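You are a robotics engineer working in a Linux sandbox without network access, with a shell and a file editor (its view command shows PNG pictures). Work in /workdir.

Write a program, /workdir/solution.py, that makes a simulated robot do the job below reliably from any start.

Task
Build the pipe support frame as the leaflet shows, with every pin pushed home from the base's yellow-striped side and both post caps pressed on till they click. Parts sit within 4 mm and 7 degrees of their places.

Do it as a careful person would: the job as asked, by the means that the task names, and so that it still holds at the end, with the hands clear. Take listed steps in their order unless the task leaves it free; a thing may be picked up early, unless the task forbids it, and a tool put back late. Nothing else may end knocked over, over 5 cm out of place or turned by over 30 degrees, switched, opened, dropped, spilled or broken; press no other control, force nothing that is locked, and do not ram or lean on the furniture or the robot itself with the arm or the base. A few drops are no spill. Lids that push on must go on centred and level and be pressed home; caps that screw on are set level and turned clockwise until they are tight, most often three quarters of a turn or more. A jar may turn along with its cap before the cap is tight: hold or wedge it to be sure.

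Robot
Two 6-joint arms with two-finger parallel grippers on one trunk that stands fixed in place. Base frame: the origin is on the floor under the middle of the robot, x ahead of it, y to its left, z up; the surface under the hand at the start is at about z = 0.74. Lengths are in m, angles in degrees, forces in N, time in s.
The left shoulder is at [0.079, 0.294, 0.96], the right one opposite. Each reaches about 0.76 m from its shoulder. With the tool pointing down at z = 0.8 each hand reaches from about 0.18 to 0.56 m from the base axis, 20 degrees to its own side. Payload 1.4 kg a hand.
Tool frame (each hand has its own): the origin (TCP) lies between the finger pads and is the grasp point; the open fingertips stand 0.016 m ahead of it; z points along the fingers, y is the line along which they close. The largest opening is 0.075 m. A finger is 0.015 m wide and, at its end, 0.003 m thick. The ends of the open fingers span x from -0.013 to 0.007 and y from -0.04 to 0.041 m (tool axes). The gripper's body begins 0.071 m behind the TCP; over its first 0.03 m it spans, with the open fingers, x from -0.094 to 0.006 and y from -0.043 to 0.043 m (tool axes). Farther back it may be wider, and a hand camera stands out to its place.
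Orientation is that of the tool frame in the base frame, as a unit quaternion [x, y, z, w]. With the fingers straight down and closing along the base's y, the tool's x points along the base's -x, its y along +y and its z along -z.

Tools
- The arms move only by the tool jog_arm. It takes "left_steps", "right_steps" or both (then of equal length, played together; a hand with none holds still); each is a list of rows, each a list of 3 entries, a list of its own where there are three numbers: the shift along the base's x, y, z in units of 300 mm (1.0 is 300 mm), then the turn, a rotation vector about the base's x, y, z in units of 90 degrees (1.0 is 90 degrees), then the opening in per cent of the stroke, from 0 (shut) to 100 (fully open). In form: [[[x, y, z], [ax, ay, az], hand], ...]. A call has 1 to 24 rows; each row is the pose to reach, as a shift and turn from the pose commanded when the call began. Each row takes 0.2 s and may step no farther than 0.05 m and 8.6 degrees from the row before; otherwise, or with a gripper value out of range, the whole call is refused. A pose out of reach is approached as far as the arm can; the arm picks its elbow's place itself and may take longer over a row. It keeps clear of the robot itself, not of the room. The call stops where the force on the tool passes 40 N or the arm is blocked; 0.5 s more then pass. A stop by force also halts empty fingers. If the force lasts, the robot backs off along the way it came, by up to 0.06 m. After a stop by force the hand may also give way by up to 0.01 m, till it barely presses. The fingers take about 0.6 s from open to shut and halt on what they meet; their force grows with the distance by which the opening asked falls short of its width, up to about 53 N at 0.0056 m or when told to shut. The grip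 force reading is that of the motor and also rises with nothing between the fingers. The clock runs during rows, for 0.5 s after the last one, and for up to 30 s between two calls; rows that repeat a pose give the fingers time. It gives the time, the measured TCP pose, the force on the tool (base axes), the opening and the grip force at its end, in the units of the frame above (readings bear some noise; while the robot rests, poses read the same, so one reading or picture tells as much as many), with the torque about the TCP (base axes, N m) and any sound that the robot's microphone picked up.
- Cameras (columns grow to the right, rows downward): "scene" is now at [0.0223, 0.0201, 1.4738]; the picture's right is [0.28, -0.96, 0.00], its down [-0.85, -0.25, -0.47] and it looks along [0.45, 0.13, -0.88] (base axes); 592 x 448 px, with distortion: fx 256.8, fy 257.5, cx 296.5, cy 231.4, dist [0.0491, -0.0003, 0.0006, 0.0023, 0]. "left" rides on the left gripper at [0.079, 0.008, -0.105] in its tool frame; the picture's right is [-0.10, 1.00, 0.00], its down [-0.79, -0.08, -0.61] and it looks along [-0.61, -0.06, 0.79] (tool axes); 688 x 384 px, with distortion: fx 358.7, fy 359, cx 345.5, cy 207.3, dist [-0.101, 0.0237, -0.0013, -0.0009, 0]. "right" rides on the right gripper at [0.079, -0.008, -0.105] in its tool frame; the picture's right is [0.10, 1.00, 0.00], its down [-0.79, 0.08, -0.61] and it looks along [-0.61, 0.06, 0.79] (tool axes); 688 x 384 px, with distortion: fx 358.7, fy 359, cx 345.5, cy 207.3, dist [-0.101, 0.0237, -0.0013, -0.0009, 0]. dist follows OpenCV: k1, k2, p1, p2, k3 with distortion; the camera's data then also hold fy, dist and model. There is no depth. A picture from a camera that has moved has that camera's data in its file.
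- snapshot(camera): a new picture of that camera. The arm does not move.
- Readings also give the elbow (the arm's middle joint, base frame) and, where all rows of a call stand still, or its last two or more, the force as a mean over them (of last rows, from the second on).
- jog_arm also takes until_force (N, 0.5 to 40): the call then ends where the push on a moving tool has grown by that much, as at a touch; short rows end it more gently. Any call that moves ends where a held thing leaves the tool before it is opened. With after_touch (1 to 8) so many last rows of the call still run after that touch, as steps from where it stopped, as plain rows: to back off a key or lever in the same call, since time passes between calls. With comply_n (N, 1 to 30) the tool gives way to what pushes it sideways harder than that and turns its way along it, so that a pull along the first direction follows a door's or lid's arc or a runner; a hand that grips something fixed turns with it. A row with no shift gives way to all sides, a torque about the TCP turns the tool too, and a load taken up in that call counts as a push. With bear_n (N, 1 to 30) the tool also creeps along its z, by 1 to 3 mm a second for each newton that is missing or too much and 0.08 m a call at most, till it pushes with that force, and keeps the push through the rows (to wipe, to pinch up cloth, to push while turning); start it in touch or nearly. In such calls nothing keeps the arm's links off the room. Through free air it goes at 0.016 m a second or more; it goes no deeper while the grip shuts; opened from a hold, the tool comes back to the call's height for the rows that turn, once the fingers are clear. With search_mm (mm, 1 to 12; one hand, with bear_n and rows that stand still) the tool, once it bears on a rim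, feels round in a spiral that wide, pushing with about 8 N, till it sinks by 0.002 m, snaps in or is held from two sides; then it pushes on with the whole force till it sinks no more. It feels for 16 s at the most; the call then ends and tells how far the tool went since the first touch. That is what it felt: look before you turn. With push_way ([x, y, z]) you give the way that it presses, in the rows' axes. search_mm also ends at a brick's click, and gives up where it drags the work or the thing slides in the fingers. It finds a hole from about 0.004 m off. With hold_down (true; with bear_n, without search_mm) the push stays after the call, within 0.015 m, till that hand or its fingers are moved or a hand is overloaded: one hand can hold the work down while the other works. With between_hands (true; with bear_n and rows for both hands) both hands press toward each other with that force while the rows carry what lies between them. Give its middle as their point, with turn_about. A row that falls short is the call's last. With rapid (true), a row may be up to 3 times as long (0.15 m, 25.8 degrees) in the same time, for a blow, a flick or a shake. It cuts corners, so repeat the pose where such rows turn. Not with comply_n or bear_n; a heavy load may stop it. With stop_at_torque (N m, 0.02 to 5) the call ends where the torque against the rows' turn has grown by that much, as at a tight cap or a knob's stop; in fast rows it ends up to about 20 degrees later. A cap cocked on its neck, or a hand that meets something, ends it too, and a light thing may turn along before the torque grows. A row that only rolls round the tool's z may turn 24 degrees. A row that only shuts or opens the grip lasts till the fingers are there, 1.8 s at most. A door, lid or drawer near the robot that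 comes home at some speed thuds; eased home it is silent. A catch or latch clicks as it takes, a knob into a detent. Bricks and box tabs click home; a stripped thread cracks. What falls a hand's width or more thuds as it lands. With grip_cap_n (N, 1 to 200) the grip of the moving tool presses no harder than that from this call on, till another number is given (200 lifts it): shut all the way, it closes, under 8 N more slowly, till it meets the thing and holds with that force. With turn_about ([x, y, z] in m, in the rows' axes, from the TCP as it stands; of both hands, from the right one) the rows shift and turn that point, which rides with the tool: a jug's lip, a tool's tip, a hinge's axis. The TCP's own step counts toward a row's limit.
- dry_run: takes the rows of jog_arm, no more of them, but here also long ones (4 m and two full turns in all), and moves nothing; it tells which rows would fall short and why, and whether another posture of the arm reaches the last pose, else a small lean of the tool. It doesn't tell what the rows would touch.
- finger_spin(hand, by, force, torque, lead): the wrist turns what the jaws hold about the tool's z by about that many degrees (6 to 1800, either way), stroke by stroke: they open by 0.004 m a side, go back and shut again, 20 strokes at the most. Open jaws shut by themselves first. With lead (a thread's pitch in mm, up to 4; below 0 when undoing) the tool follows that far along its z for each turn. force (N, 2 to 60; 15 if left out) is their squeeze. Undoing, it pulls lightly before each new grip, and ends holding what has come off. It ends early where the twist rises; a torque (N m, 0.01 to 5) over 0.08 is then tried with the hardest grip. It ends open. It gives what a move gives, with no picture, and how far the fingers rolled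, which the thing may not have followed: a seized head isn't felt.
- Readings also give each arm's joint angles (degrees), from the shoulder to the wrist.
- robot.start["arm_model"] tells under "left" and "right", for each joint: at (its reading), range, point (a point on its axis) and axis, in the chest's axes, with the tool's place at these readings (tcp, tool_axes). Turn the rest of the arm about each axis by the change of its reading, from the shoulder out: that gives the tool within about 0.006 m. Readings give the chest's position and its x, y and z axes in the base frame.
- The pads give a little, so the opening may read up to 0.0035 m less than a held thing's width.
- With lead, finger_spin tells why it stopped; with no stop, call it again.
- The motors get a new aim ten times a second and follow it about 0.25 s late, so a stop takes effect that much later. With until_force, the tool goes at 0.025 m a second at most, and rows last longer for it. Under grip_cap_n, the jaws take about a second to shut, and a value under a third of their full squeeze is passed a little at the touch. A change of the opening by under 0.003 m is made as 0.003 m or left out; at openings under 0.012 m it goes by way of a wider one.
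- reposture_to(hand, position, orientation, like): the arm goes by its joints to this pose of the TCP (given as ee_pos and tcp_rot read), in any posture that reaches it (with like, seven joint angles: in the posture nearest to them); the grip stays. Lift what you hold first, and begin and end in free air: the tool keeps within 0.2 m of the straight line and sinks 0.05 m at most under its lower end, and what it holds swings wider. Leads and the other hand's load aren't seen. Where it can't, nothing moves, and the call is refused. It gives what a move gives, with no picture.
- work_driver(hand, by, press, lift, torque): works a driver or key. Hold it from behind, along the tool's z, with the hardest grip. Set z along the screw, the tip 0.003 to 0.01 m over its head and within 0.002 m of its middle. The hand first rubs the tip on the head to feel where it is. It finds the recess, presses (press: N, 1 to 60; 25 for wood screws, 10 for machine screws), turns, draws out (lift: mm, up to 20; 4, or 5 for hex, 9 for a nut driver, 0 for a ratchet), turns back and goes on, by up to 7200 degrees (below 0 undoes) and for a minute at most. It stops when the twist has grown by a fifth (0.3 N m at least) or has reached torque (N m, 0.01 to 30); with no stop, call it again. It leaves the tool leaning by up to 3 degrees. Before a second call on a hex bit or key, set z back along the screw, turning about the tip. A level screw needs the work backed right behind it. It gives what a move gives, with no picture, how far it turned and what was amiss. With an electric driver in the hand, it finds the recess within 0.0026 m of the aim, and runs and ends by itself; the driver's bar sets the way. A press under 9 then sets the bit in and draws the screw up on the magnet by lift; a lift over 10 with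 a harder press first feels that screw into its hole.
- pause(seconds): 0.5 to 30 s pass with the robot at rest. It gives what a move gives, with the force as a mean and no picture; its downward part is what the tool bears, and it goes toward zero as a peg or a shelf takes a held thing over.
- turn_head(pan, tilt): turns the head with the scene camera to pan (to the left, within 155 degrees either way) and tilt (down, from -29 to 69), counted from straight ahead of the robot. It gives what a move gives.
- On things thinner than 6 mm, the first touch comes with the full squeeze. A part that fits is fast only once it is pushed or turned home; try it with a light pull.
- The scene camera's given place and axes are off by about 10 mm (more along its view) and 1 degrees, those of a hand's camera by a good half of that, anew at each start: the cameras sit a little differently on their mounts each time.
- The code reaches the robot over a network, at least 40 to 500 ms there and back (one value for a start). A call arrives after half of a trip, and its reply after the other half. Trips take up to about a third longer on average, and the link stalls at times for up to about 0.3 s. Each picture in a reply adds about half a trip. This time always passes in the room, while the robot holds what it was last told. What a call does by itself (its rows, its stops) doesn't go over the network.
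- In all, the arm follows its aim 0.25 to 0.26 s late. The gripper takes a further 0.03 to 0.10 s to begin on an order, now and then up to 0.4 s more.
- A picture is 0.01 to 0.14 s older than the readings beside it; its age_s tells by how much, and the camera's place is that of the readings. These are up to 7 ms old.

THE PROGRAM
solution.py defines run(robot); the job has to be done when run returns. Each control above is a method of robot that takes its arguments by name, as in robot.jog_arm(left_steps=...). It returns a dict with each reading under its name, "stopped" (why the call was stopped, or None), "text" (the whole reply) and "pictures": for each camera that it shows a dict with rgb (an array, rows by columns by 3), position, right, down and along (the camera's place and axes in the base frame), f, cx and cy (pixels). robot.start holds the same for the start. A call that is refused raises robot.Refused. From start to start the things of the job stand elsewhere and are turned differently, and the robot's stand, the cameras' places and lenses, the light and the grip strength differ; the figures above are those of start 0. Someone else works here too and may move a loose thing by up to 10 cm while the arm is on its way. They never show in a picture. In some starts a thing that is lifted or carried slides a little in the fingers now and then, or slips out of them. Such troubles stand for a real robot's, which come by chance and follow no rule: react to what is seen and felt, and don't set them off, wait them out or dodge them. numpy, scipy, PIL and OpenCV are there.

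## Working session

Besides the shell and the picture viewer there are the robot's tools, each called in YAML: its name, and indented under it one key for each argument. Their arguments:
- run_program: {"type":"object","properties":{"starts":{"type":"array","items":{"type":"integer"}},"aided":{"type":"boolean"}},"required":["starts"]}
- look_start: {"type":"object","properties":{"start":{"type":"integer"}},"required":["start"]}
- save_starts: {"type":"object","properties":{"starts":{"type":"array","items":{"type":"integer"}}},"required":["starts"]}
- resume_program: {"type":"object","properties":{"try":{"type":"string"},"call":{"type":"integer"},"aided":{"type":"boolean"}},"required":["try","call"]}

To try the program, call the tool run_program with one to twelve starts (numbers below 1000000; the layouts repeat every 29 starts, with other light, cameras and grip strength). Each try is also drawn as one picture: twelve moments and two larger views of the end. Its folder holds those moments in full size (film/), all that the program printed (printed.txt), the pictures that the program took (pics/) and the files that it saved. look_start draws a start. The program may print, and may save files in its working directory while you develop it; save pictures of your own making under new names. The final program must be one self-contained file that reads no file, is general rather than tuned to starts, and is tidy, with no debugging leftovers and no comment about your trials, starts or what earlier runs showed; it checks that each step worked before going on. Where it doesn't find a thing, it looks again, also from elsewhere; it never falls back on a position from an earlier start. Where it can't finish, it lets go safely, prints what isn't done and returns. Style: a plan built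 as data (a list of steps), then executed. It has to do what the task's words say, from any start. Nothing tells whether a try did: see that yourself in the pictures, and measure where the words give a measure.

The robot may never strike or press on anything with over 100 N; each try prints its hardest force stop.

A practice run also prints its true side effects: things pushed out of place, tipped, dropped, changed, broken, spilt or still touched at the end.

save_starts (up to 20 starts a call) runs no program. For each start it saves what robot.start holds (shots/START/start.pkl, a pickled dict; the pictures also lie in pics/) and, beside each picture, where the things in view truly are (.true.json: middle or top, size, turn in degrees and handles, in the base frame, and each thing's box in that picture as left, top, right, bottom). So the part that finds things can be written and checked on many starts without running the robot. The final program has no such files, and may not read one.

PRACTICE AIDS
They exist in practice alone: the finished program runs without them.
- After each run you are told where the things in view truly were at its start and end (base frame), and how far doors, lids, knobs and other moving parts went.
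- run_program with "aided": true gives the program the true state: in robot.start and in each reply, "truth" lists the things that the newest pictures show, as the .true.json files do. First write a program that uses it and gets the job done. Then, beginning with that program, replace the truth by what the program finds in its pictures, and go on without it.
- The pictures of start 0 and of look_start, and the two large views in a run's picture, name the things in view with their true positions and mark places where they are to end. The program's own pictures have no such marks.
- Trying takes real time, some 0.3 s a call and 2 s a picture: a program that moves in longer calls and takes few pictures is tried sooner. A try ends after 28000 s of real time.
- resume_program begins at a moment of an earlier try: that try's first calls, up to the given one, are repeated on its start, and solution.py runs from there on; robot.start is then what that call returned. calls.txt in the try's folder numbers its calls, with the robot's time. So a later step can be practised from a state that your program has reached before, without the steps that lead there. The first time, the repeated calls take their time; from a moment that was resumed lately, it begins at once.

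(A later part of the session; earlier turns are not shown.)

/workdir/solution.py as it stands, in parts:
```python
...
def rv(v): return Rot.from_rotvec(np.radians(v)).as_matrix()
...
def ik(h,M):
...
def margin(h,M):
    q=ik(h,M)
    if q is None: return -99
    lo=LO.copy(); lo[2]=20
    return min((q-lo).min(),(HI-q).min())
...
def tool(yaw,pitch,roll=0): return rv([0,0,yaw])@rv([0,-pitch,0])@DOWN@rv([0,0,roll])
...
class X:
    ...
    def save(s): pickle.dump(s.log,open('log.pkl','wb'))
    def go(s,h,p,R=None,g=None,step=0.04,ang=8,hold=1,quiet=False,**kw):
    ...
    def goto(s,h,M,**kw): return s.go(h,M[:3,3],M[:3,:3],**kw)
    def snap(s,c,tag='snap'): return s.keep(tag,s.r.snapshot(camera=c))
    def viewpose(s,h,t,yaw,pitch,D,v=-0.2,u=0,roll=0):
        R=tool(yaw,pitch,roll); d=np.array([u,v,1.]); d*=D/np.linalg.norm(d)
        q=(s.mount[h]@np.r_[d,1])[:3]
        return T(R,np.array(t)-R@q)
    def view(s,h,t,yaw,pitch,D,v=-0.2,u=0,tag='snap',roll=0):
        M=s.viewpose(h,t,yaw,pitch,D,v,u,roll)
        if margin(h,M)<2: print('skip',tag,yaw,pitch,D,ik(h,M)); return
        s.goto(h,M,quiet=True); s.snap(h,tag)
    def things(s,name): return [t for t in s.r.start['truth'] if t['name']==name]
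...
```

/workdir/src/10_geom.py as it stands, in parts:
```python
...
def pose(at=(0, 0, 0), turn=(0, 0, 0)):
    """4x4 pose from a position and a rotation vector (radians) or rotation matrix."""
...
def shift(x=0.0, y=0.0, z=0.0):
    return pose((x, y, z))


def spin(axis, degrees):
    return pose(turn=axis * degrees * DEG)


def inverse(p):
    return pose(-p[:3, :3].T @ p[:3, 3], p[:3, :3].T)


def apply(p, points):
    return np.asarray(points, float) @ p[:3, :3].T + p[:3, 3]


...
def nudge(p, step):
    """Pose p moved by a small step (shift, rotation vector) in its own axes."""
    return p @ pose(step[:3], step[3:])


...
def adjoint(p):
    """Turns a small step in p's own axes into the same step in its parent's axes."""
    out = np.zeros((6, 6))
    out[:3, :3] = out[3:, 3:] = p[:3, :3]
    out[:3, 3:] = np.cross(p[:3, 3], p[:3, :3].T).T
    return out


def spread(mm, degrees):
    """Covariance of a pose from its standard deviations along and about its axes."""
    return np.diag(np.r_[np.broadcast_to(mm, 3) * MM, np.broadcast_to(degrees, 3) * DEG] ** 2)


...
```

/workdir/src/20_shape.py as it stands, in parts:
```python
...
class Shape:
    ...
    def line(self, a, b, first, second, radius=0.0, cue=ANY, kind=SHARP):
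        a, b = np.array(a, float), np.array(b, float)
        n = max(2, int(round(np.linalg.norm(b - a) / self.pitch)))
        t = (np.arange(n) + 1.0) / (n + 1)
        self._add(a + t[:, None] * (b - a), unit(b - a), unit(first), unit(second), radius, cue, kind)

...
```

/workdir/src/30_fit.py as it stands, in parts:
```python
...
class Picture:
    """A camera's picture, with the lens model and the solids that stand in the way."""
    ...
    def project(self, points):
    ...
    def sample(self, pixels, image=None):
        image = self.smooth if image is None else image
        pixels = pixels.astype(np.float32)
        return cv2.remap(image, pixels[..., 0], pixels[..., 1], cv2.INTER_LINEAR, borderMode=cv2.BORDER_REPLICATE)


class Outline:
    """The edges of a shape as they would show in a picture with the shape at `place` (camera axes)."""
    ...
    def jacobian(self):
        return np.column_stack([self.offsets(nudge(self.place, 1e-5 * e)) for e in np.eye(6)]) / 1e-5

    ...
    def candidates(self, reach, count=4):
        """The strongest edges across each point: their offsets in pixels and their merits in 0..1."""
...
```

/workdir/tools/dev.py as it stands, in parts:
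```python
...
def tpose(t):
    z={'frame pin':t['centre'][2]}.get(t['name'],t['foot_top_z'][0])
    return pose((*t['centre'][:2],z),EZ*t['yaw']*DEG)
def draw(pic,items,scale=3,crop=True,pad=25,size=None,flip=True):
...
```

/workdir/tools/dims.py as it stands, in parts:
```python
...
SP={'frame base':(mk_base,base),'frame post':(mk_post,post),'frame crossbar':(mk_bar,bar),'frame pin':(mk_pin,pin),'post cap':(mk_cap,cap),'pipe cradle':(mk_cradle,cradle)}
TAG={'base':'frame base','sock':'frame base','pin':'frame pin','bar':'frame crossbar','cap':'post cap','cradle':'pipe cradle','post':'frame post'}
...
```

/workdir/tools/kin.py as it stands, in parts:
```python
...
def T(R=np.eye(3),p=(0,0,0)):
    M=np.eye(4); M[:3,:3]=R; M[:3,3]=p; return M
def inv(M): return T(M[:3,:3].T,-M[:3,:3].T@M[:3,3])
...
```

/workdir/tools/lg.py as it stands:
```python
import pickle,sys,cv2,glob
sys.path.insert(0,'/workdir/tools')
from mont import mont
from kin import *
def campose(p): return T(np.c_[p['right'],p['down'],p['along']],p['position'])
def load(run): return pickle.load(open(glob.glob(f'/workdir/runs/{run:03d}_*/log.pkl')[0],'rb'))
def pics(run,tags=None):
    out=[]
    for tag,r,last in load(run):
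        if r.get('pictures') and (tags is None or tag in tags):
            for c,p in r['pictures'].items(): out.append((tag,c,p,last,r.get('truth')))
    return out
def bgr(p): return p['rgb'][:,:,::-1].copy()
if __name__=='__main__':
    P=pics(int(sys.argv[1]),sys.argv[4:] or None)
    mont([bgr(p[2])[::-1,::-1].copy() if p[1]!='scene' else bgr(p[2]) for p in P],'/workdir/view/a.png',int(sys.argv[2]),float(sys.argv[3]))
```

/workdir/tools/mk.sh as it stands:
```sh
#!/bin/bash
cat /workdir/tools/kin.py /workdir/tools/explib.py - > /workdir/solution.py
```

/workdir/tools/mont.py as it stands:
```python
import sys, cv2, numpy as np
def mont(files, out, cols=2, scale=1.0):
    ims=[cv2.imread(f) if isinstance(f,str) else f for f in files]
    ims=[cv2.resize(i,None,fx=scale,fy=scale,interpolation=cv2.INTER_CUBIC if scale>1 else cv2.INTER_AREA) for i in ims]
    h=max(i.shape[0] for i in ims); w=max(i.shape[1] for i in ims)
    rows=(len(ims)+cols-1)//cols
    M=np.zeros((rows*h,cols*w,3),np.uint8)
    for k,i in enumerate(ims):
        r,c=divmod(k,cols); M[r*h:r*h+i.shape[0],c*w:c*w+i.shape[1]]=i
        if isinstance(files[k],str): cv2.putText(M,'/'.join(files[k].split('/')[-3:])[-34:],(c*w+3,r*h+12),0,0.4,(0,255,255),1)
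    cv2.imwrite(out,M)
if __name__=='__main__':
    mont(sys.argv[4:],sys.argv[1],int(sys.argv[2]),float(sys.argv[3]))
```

View /workdir/view/a.png

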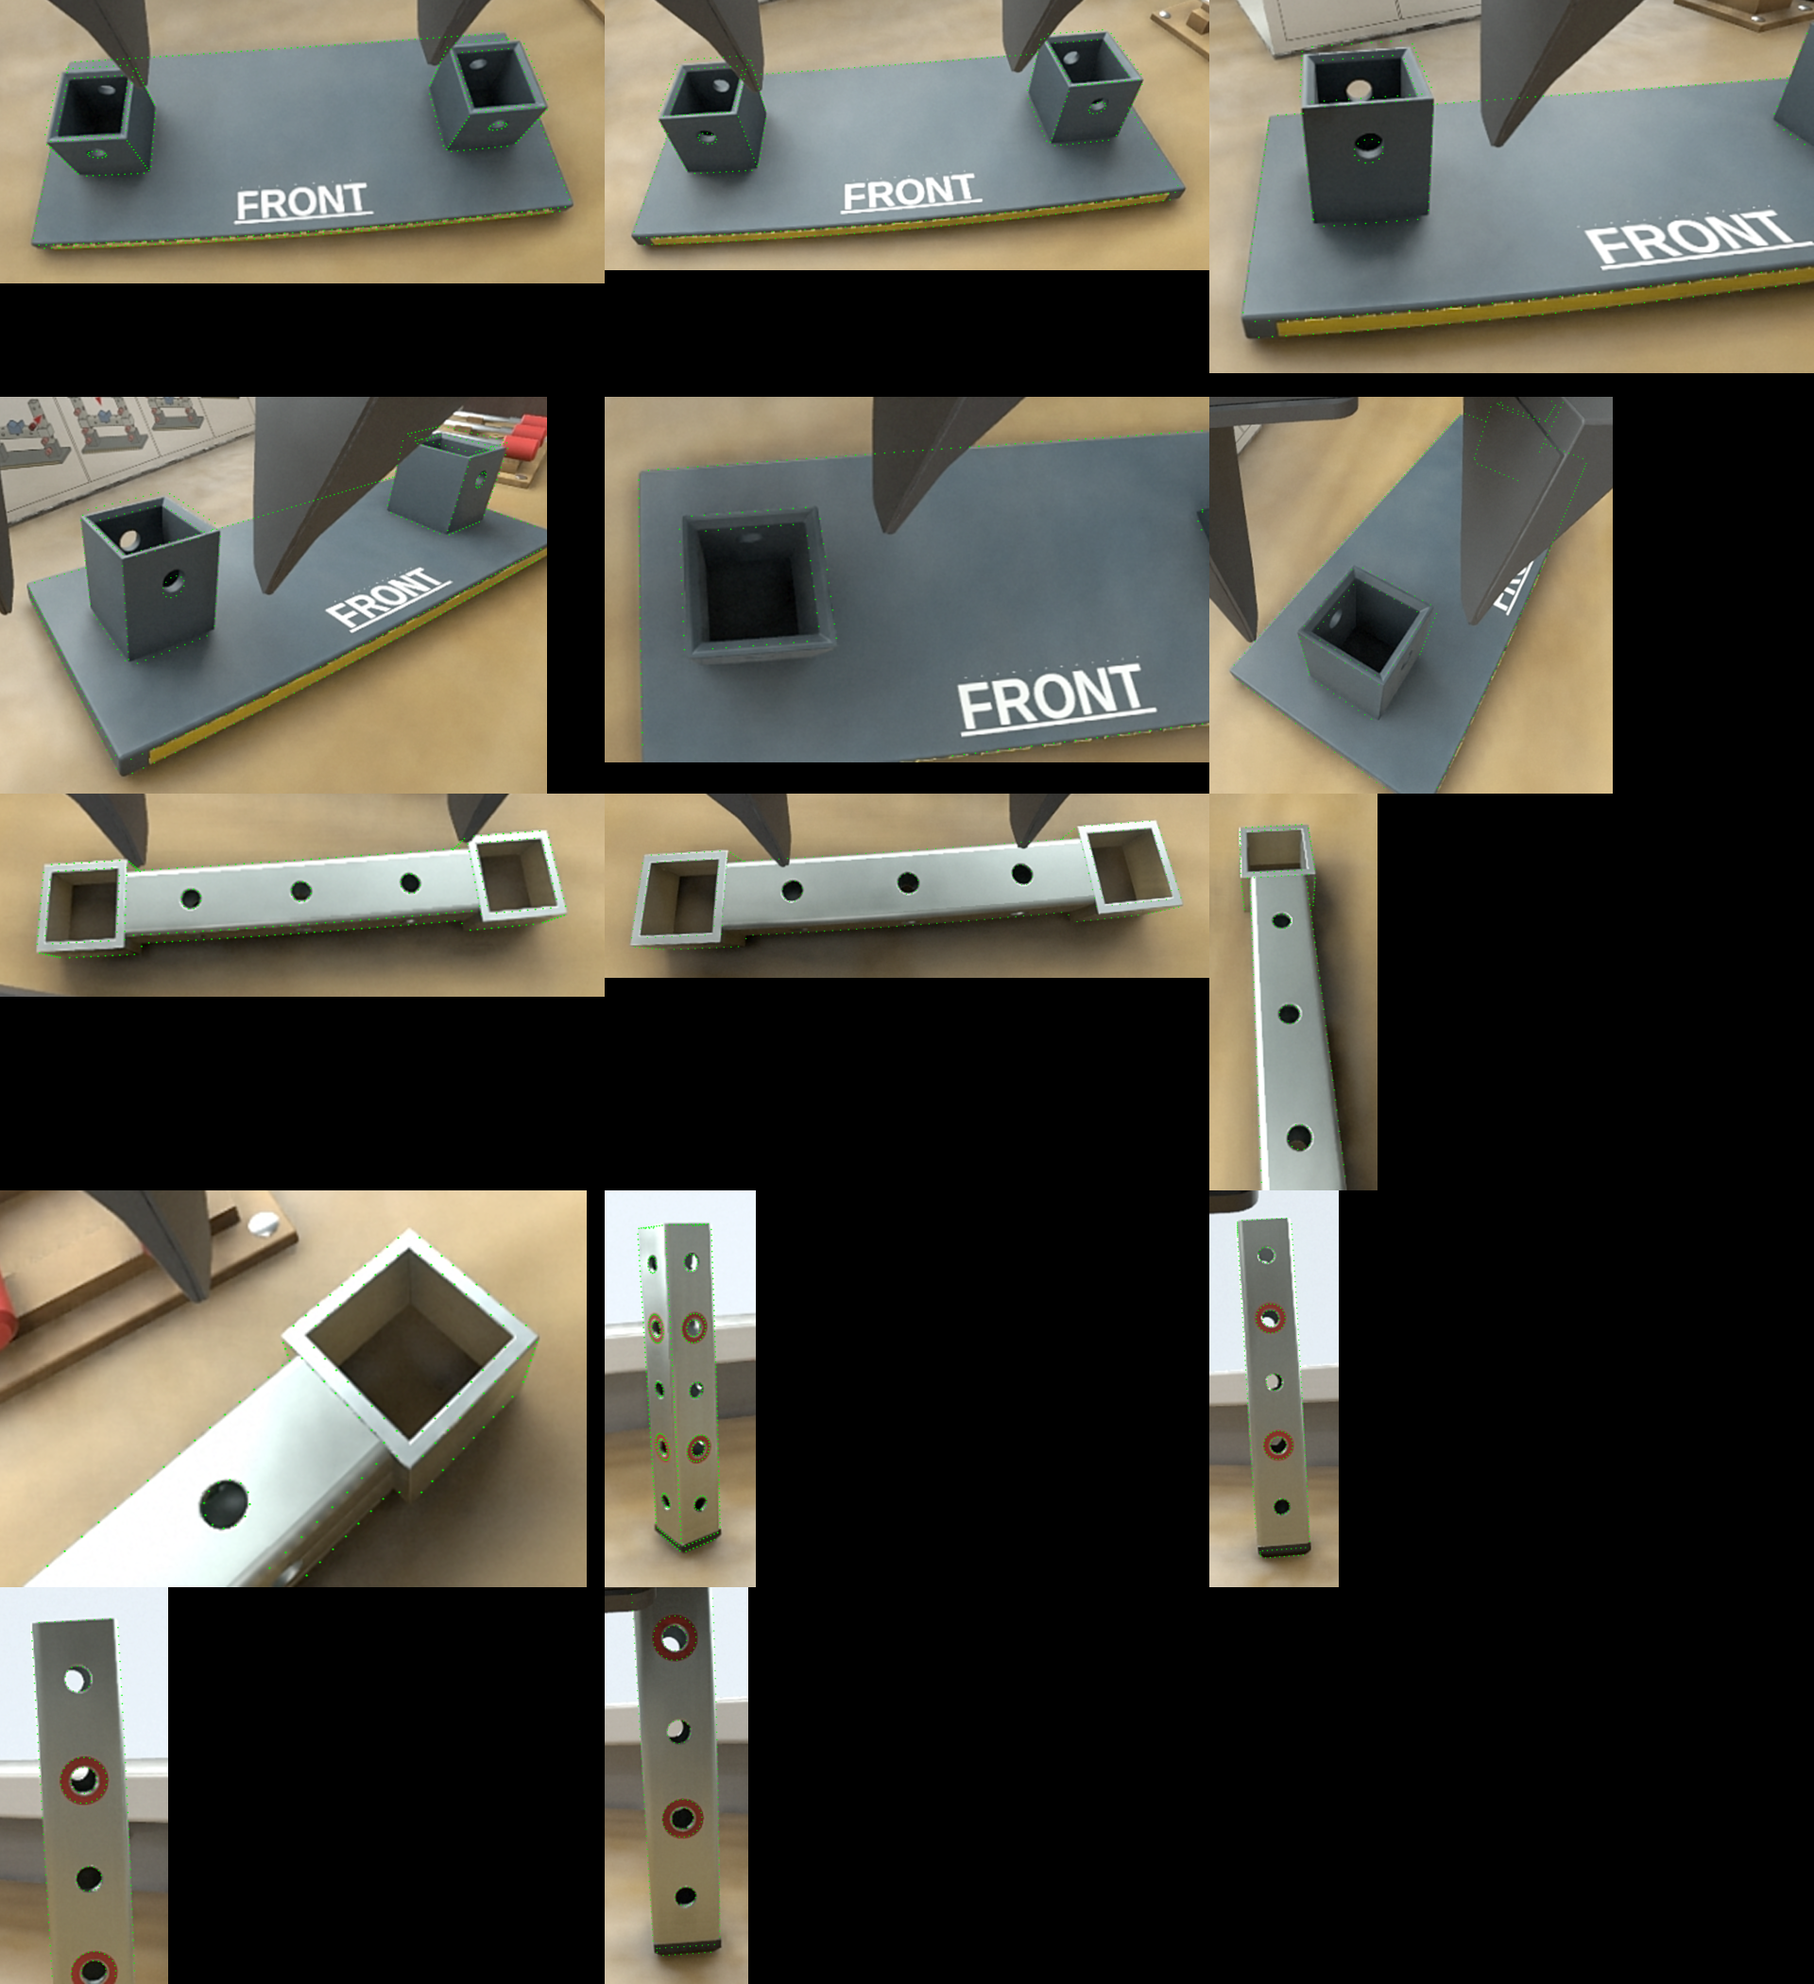

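```bash
cd /workdir/tools; cat > dims2.py <<'E'
from dims import *
def refine(nm,views,free=None,iters=8,wide=True):
    mk,d=SP[nm]; d=dict(d); keys=free or list(d)
    places=[v[1] for v in views]
    for it in range(iters):
        sh=mk(d); alt=[mk({**d,k:d[k]+1e-4}) for k in keys]
        n=len(keys)+6*len(views); H=np.zeros((n,n)); g=np.zeros(n); width=max(0.8,2.5-0.4*it) if wide else 0.8
        for vi,(pic,_,*rest) in enumerate(views):
            o=Outline(pic,sh,places[vi]); found,merit=o.candidates(6)
            J=np.zeros((len(o.at),n)); J[:,len(keys)+6*vi:len(keys)+6*vi+6]=o.jacobian()
            for k,a in enumerate(alt):
                o2=Outline(pic,a,places[vi])
                if len(o2.at)==len(o.at): J[:,k]=np.clip(((o2.pixels-o.pixels)*o.normal).sum(1)/1e-4,-20,20)
            m=merit*np.exp(-.5*(found/width)**2); s=m/(m.sum(1,keepdims=True)+.15); w=o.trust
            H+=(J.T*(w*s.sum(1)))@J; g+=J.T@(w*(s*np.where(s>0,found,0)).sum(1))
        H+=np.diag(np.r_[np.ones(len(keys))*1.0,np.tile([1e4]*3+[1e2]*3,len(views))])
        x=np.linalg.solve(H,g)
        for k,key in enumerate(keys): d[key]+=x[k]
        places=[nudge(p,x[len(keys)+6*i:len(keys)+6*i+6]) for i,p in enumerate(places)]
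    sd=np.sqrt(np.diag(np.linalg.inv(H)))
    print(nm,{k:f'{d[k]:.2f}±{sd[i]:.2f}' for i,k in enumerate(keys)})
    return d,places
if __name__=='__main__':
  P=lg.pics(5); V={}
  for i,(tag,c,p,last,tr) in enumerate(P):
    if tag not in TAG: continue
    pic=Picture(p); nm=TAG[tag]; sh=SP[nm][0](SP[nm][1])
    G=nudge(pic.given,np.r_[np.array([0,4,11])*MM,np.array([.7,2.7,-1])*DEG])
    ts=[t for t in tr if t['name']==nm]; t=min(ts,key=lambda t:np.linalg.norm(pic.project(apply(inverse(G),t['centre']))-[345,150]))
    W=tpose(t)
    if tag=='pin': W=W@spin(EZ,90)
    prior=inverse(G)@W; A=adjoint(inverse(prior)@inverse(G)@kin.pose(last,c)@shift(z=-.166)); cov=A@spread(3,1.)@A.T+spread(1,1)
    f=fit(pic,sh,prior,cov,5); V.setdefault(nm,[]).append((pic,f.place))
  ims=[]
  for nm in V:
    d,pl=refine(nm,V[nm],iters=14)
    if nm in('frame pin','post cap','pipe cradle'):
        ims+=[draw(v[0],[(SP[nm][0](d),p)],size=(480,360),scale=4,pad=12) for v,p in zip(V[nm],pl)]
  mont(ims,'/workdir/view/a.png',4,1)
E
python3 dims2.py
```

```text
frame base {'t': '9.67±0.20', 'r': '1.06±0.25', 'x': '100.21±0.08', 'o': '19.32±0.03', 'i': '16.08±0.05', 'c': '52.03±0.17', 'top': '54.18±0.17', 'hz': '39.57±0.21', 'hr': '4.46±0.09'}
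frame pin {'hl': '23.61±0.17', 'cl': '10.44±0.11', 'tl': '6.00±1.00', 'hr': '8.84±0.06', 'cr': '4.44±0.07', 'sr': '3.03±0.03', 'er': '6.40±0.85', 'tr': '2.47±0.21'}
frame crossbar {'o': '19.33±0.16', 'i': '15.68±0.13', 'x': '97.67±0.77', 'w': '14.52±0.16', 'h': '29.88±0.29', 'r': '4.29±0.53', 'dx': '48.87±0.40', 'hr': '4.36±0.06'}
post cap {'z': '8.18±0.33', 'r': '2.08±0.55', 'p': '12.40±0.24'}
pipe cradle {'Y': '19.62±0.11', 'z': '12.12±0.19', 'v': '18.72±0.19', 'f': '16.17±0.07', 'i': '16.50±1.00'}
frame post {'w': '14.38±1.00', 'f': '6.16±0.24', 'r': '0.90±1.00', 'i': '12.18±0.99', 'fb': '14.61±0.25', 'z0': '28.55±0.26', 'dz': '35.27±0.06', 'hr': '4.47±0.04', 'rr': '8.43±0.04'}
```

View /workdir/view/a.png

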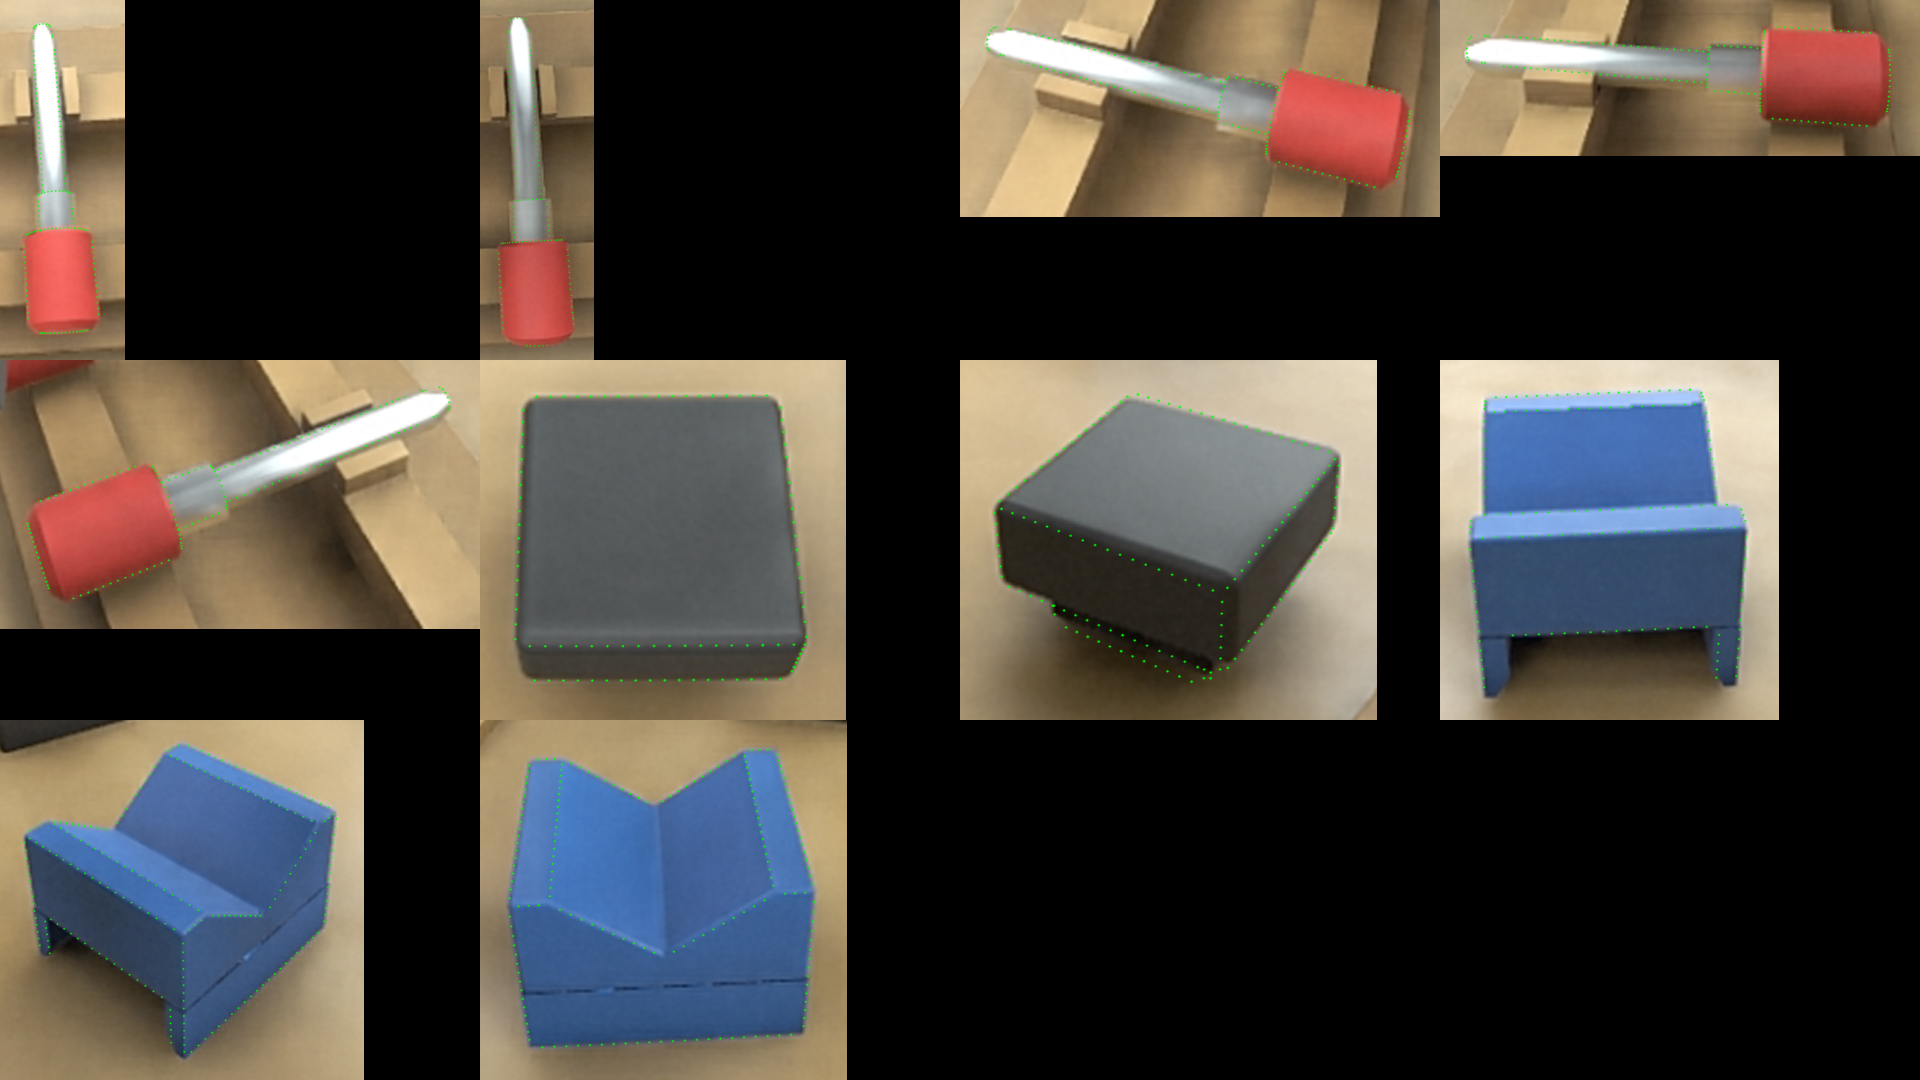

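```bash
cd /workdir
tools/mk.sh <<'E'
def run(robot):
    x=X(robot)
    x.go('left',[0.30,0.30,0.98],tool(-20,20))
    x.go('right',[0.33,-0.07,0.93],tool(0,0))
    for yaw,pitch in((0,0),(0,45),(90,0),(120,0),(-50,0)):
        x.go('right',[0.33,-0.07,0.91],tool(yaw,pitch),quiet=True)
        c=(x.cmd['right']@[-0.02,0,-0.075,1])[:3]
        x.view('left',c,-90,50,0.36,v=-0.15,tag='hand')
    x.go('left',[0.25,0.40,0.98],tool(20,10))
    rng=np.random.default_rng(0)
    b=np.array(x.things('frame base')[0]['centre'])
    for h,s in(('right',-1),('left',1)):
        x.go(h,[0.33,s*0.1,0.95],tool(-s*30,0))
        C=[]
        while len(C)<28:
            M=x.viewpose(h,b+rng.normal(size=3)*[.02,.06,0],-s*rng.uniform(-50,130),rng.uniform(-20,45),rng.uniform(.22,.40),v=rng.uniform(-.35,-.1),roll=0)
            M=M@T(rv([rng.uniform(-20,20),0,0]))
            cam=(M@x.mount[h])[:3,3]
            if margin(h,M)>5 and M[2,3]>0.84 and cam[2]>0.87 and cam[0]>0.12 and M[0,3]<0.45 and abs(M[1,3])<0.25: C.append(M)
        cur=x.cmd[h]
        while C:
            k=int(np.argmin([np.abs(ik(h,M)-ik(h,cur)).max() for M in C])); cur=C.pop(k)
            x.goto(h,cur,quiet=True); x.snap(h,'cal')
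        x.go(h,[0.25,s*0.40,0.99],tool(s*20,10))
    x.save()
E
```

```text
(no output)
```

run_program:
  starts: [8,37,26]
  aided: true

```text
start 8: the program ran to its end; ended at 173 s after 134 calls; force stops 0; side effects: none; picture: runs/006_start8/film.png
truly, at the start (base frame, m): frame base middle [0.357, -0.011, 0.768], turned -107.0 degrees; frame post middle [0.629, 0.226, 0.835], turned -159.0 degrees; frame pin middle [0.338, 0.332, 0.763], turned -90.0 degrees; frame pin middle [0.338, 0.28, 0.763], turned -90.0 degrees; frame pin middle [0.338, 0.228, 0.763], turned -90.0 degrees; frame crossbar middle [0.22, 0.294, 0.755], turned -79.0 degrees; pipe cradle middle [0.426, 0.465, 0.755], turned -161.0 degrees; frame post middle [0.581, -0.376, 0.835], turned 105.0 degrees; frame pin middle [0.338, -0.268, 0.763], turned -90.0 degrees; frame pin middle [0.338, -0.32, 0.763], turned -90.0 degrees; frame pin middle [0.338, -0.372, 0.763], turned -90.0 degrees; frame crossbar middle [0.218, -0.312, 0.755], turned -79.0 degrees; pipe cradle middle [0.481, -0.419, 0.755], turned -145.0 degrees; post cap middle [0.317, 0.396, 0.751], turned -83.0 degrees; post cap middle [0.46, -0.336, 0.751], turned 93.0 degrees; leaflet middle [0.633, -0.121, 0.873], turned -89.0 degrees
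truly, at the end (base frame, m): frame base middle [0.357, -0.011, 0.768], turned -107.0 degrees; frame post middle [0.629, 0.226, 0.835], turned -159.0 degrees; frame pin middle [0.338, 0.332, 0.763], turned -90.0 degrees; frame pin middle [0.338, 0.28, 0.763], turned -90.0 degrees; frame pin middle [0.338, 0.228, 0.763], turned -90.0 degrees; frame crossbar middle [0.22, 0.294, 0.755], turned -79.0 degrees; pipe cradle middle [0.426, 0.465, 0.755], turned -161.0 degrees; frame post middle [0.581, -0.376, 0.835], turned 105.0 degrees; frame pin middle [0.338, -0.268, 0.763], turned -90.0 degrees; frame pin middle [0.338, -0.32, 0.763], turned -90.0 degrees; frame pin middle [0.338, -0.372, 0.763], turned -90.0 degrees; frame crossbar middle [0.218, -0.312, 0.755], turned -79.0 degrees; pipe cradle middle [0.481, -0.419, 0.755], turned -145.0 degrees; post cap middle [0.317, 0.396, 0.751], turned -83.0 degrees; post cap middle [0.46, -0.336, 0.751], turned 93.0 degrees; lock bolt middle [0.262, 0.544, 0.772], turned -90.0 degrees
l 1.9 [0.3  0.3  0.98] err [ 0.4 -0.8 -2.7  0.   0.1  0.1] F [1.0, 1.0, 0.8] w 0.075 0.1 
r 3.6 [ 0.33 -0.07  0.93] err [ 1.9 -1.4  0.1  0.  -0.1 -0.1] F [-3.8, -1.6, -1.5] w 0.075 0.0 
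l 32.8 [0.25 0.4  0.98] err [-0.2 -1.1  0.   0.  -0.2 -0.1] F [-1.6, -1.4, -0.5] w 0.075 0.1 
r 35.8 [ 0.33 -0.1   0.95] err [ 0.9  0.4 -1.2  0.1 -0.1 -0.1] F [1.1, 0.2, -0.2] w 0.075 0.1 
r 103.3 [ 0.25 -0.4   0.99] err [ 0.3  1.   1.2 -0.2 -0.1 -0. ] F [-0.8, 0.6, -0.9] w 0.075 0.0 
l 105.9 [0.33 0.1  0.95] err [-0.9  1.4 -1.9 -0.3 -0.1  0.1] F [-4.3, 3.0, -1.0] w 0.075 0.0 
l 173.1 [0.25 0.4  0.99] err [ 1.7 -1.2 -1.4 -0.   0.1 -0.4] F [-2.3, -0.6, -2.4] w 0.075 0.1

start 37: the program ran to its end; ended at 154 s after 134 calls; force stops 0; side effects: none; picture: runs/006_start37/film.png
truly, at the start (base frame, m): frame base middle [0.357, -0.011, 0.768], turned -107.0 degrees; frame post middle [0.629, 0.226, 0.835], turned -159.0 degrees; frame pin middle [0.338, 0.332, 0.763], turned -90.0 degrees; frame pin middle [0.338, 0.28, 0.763], turned -90.0 degrees; frame pin middle [0.338, 0.228, 0.763], turned -90.0 degrees; frame crossbar middle [0.22, 0.295, 0.755], turned -79.0 degrees; pipe cradle middle [0.426, 0.465, 0.755], turned -161.0 degrees; frame post middle [0.582, -0.376, 0.835], turned 105.0 degrees; frame pin middle [0.338, -0.268, 0.763], turned -90.0 degrees; frame pin middle [0.338, -0.32, 0.763], turned -90.0 degrees; frame pin middle [0.338, -0.372, 0.763], turned -90.0 degrees; frame crossbar middle [0.218, -0.312, 0.755], turned -79.0 degrees; pipe cradle middle [0.481, -0.419, 0.755], turned -145.0 degrees; post cap middle [0.317, 0.396, 0.751], turned -83.0 degrees; post cap middle [0.46, -0.336, 0.751], turned 93.0 degrees; leaflet middle [0.633, -0.121, 0.873], turned -89.0 degrees
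truly, at the end (base frame, m): frame base middle [0.357, -0.011, 0.768], turned -107.0 degrees; frame post middle [0.629, 0.226, 0.835], turned -159.0 degrees; frame pin middle [0.338, 0.332, 0.763], turned -90.0 degrees; frame pin middle [0.338, 0.28, 0.763], turned -90.0 degrees; frame pin middle [0.338, 0.228, 0.763], turned -90.0 degrees; frame crossbar middle [0.22, 0.295, 0.755], turned -79.0 degrees; pipe cradle middle [0.426, 0.465, 0.755], turned -161.0 degrees; frame post middle [0.582, -0.376, 0.835], turned 105.0 degrees; frame pin middle [0.338, -0.268, 0.763], turned -90.0 degrees; frame pin middle [0.338, -0.32, 0.763], turned -90.0 degrees; frame pin middle [0.338, -0.372, 0.763], turned -90.0 degrees; frame crossbar middle [0.218, -0.312, 0.755], turned -79.0 degrees; pipe cradle middle [0.481, -0.419, 0.755], turned -145.0 degrees; post cap middle [0.317, 0.396, 0.751], turned -83.0 degrees; post cap middle [0.46, -0.336, 0.751], turned 93.0 degrees; lock bolt middle [0.262, 0.544, 0.772], turned -90.0 degrees
l 1.9 [0.3  0.3  0.98] err [ 0.2  0.9  1.7  0.1 -0.   0.1] F [3.2, -1.7, 1.7] w 0.075 0.1 
r 3.4 [ 0.33 -0.07  0.93] err [-0.1  0.9 -0.4  0.  -0.1 -0.1] F [-2.3, 0.2, 0.7] w 0.075 0.0 
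l 30.4 [0.25 0.4  0.98] err [ 1.6 -1.5 -0.8  0.  -0.  -0.2] F [-0.1, -1.2, 1.4] w 0.075 0.0 
r 33.4 [ 0.33 -0.1   0.95] err [ 0.5  0.1 -0.6  0.1 -0.1 -0.1] F [-1.6, -1.2, -0.7] w 0.075 0.1 
r 92.7 [ 0.25 -0.4   0.99] err [-0.1 -0.5 -0.7 -0.  -0.3 -0.4] F [-2.1, 0.3, -0.9] w 0.075 0.0 
l 95.2 [0.33 0.1  0.95] err [ 0.6  1.9  0.2 -0.  -0.1 -0. ] F [3.5, -1.7, 0.3] w 0.075 0.0 
l 154.0 [0.25 0.4  0.99] err [-0.7  0.1 -0.6  0.1 -0.1 -0.1] F [-0.2, -1.3, -2.5] w 0.075 0.0

start 26: the program ran to its end; ended at 175 s after 134 calls; force stops 0; side effects: none; picture: runs/006_start26/film.png
truly, at the start (base frame, m): frame base middle [0.375, 0.03, 0.768], turned -86.0 degrees; frame post middle [0.609, 0.331, 0.835], turned -19.0 degrees; frame pin middle [0.388, 0.382, 0.763], turned -90.0 degrees; frame pin middle [0.388, 0.33, 0.763], turned -90.0 degrees; frame pin middle [0.388, 0.278, 0.763], turned -90.0 degrees; frame crossbar middle [0.279, 0.324, 0.755], turned -93.0 degrees; pipe cradle middle [0.665, 0.334, 0.755], turned -91.0 degrees; frame post middle [0.654, -0.233, 0.835], turned -3.0 degrees; frame pin middle [0.388, -0.218, 0.763], turned -90.0 degrees; frame pin middle [0.388, -0.27, 0.763], turned -90.0 degrees; frame pin middle [0.388, -0.322, 0.763], turned -90.0 degrees; frame crossbar middle [0.276, -0.281, 0.755], turned -100.0 degrees; pipe cradle middle [0.631, -0.291, 0.755], turned 176.0 degrees; post cap middle [0.569, 0.015, 0.751], turned 1.0 degrees; post cap middle [0.554, -0.342, 0.751], turned 34.0 degrees
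truly, at the end (base frame, m): frame base middle [0.375, 0.03, 0.768], turned -86.0 degrees; frame post middle [0.609, 0.331, 0.835], turned -19.0 degrees; frame pin middle [0.388, 0.382, 0.763], turned -90.0 degrees; frame pin middle [0.388, 0.33, 0.763], turned -90.0 degrees; frame pin middle [0.388, 0.278, 0.763], turned -90.0 degrees; frame crossbar middle [0.279, 0.324, 0.755], turned -93.0 degrees; pipe cradle middle [0.665, 0.334, 0.755], turned -91.0 degrees; frame post middle [0.654, -0.233, 0.835], turned -3.0 degrees; frame pin middle [0.388, -0.218, 0.763], turned -90.0 degrees; frame pin middle [0.388, -0.27, 0.763], turned -90.0 degrees; frame pin middle [0.388, -0.322, 0.763], turned -90.0 degrees; frame crossbar middle [0.276, -0.281, 0.755], turned -100.0 degrees; pipe cradle middle [0.631, -0.291, 0.755], turned 176.0 degrees; post cap middle [0.569, 0.015, 0.751], turned 1.0 degrees; post cap middle [0.554, -0.342, 0.751], turned 34.0 degrees; lock bolt middle [0.312, 0.594, 0.772], turned -90.0 degrees
l 1.9 [0.3  0.3  0.98] err [-0.9  1.1 -2.4  0.4  0.2  0.4] F [1.4, -0.8, 0.9] w 0.075 0.0 
r 3.6 [ 0.33 -0.07  0.93] err [-1.2 -2.2 -2.4  0.3 -0.1  0.2] F [-2.9, -2.3, -1.3] w 0.075 0.0 
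l 33.0 [0.25 0.4  0.98] err [ 1.  -1.   0.5 -0.  -0.  -0.1] F [-2.6, -1.1, -1.4] w 0.075 0.1 
r 36.0 [ 0.33 -0.1   0.95] err [-0.3 -0.7 -2.1  0.   0.  -0.1] F [3.6, 1.7, -0.5] w 0.075 0.1 
r 92.7 [ 0.3298 -0.0626  0.9765] err [ 94.5  -3.4 -21.7 -11.4 -23.3  75.5] F [-10.3, -7.8, -7.3] w 0.075 0.1 [('right hand out of reach, approached as far as the arm can', 'row 5 (row 5: joint 4 at its end (1 is at the shoulder); short by 0.007 m and 8.0 degrees)')]
r 103.7 [ 0.25 -0.4   0.99] err [-28.6 -20.    2.2   6.    5.    1.7] F [-2.2, 1.2, -1.9] w 0.075 0.0 
l 106.3 [0.33 0.1  0.95] err [-2.   1.1  0.7 -0.1 -0.2  0.3] F [-3.3, 1.4, -0.3] w 0.075 0.0 
l 174.8 [0.25 0.4  0.99] err [ 0.4 -0.8 -0.5  0.2  0.1  0.2] F [-4.0, -2.9, -3.8] w 0.075 0.0
```

```bash
cd /workdir; python3 - <<'E'
import re
s=open('tools/lg.py').read()
s=s.replace("glob.glob(f'/workdir/runs/{run:03d}_*/log.pkl')[0]","glob.glob(f'/workdir/runs/{run:03d}_*/log.pkl' if isinstance(run,int) else f'/workdir/runs/{run}/log.pkl')[0]")
s=s.replace("pics(int(sys.argv[1])","pics(int(sys.argv[1]) if sys.argv[1].isdigit() else sys.argv[1]")
open('tools/lg.py','w').write(s)
E
python3 tools/lg.py 006_start8 3 0.95 hand
```

```text
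(no output)
```

View /workdir/view/a.png

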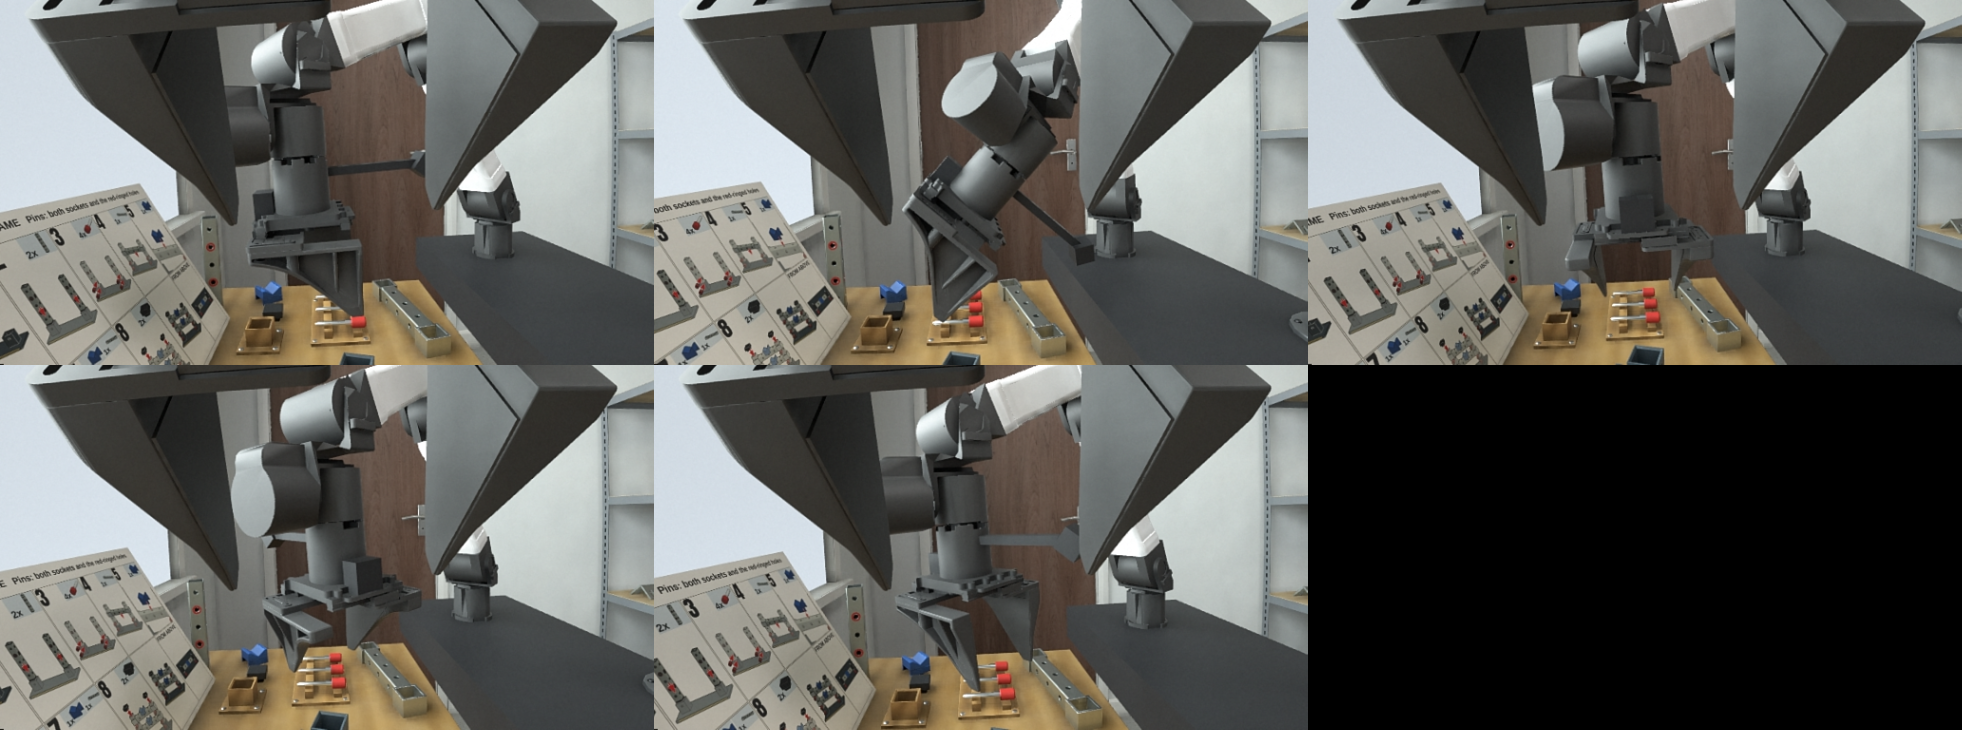

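```bash
cd /workdir/tools; cat > /tmp/g.py <<'E'
import sys; sys.path.insert(0,'/workdir/tools')
from dev import *
P=lg.pics('006_start8',['hand']); ims=[]
for i,ax,lev in((0,'xz',0.038),(1,'xz',0.0),(2,'yz',-0.044)):
    tag,c,p,last,tr=P[i]; pic=Picture(p)
    G=nudge(pic.given,np.r_[np.array([0,4,11])*MM,np.array([.7,2.7,-1])*DEG])
    M=inverse(G)@kin.pose(last,'right')
    u,v=np.meshgrid(np.arange(-130,110,.4),np.arange(-290,40,.4))
    pts=np.stack([u*MM,np.full_like(u,lev),v*MM],-1) if ax=='xz' else np.stack([np.full_like(u,lev),u*MM,v*MM],-1)
    im=pic.sample(pic.project(apply(M,pts)),pic.rgb)[:,:,::-1]; im=(255*(im/255.)**0.6).astype(np.uint8).copy()
    for a in range(-120,110,20): cv2.line(im,(int((a+130)/.4),0),(int((a+130)/.4),900),(0,255,0) if a else (0,0,255),1); cv2.putText(im,str(a),(int((a+130)/.4),12),0,.4,(0,0,255))
    for a in range(-280,40,20): cv2.line(im,(0,int((a+290)/.4)),(900,int((a+290)/.4)),(0,255,0) if a else (0,0,255),1); cv2.putText(im,str(a),(0,int((a+290)/.4)),0,.4,(0,0,255))
    ims.append(im)
mont(ims,'/workdir/view/a.png',3,1)
E
python3 /tmp/g.py
```

```text
(no output)
```

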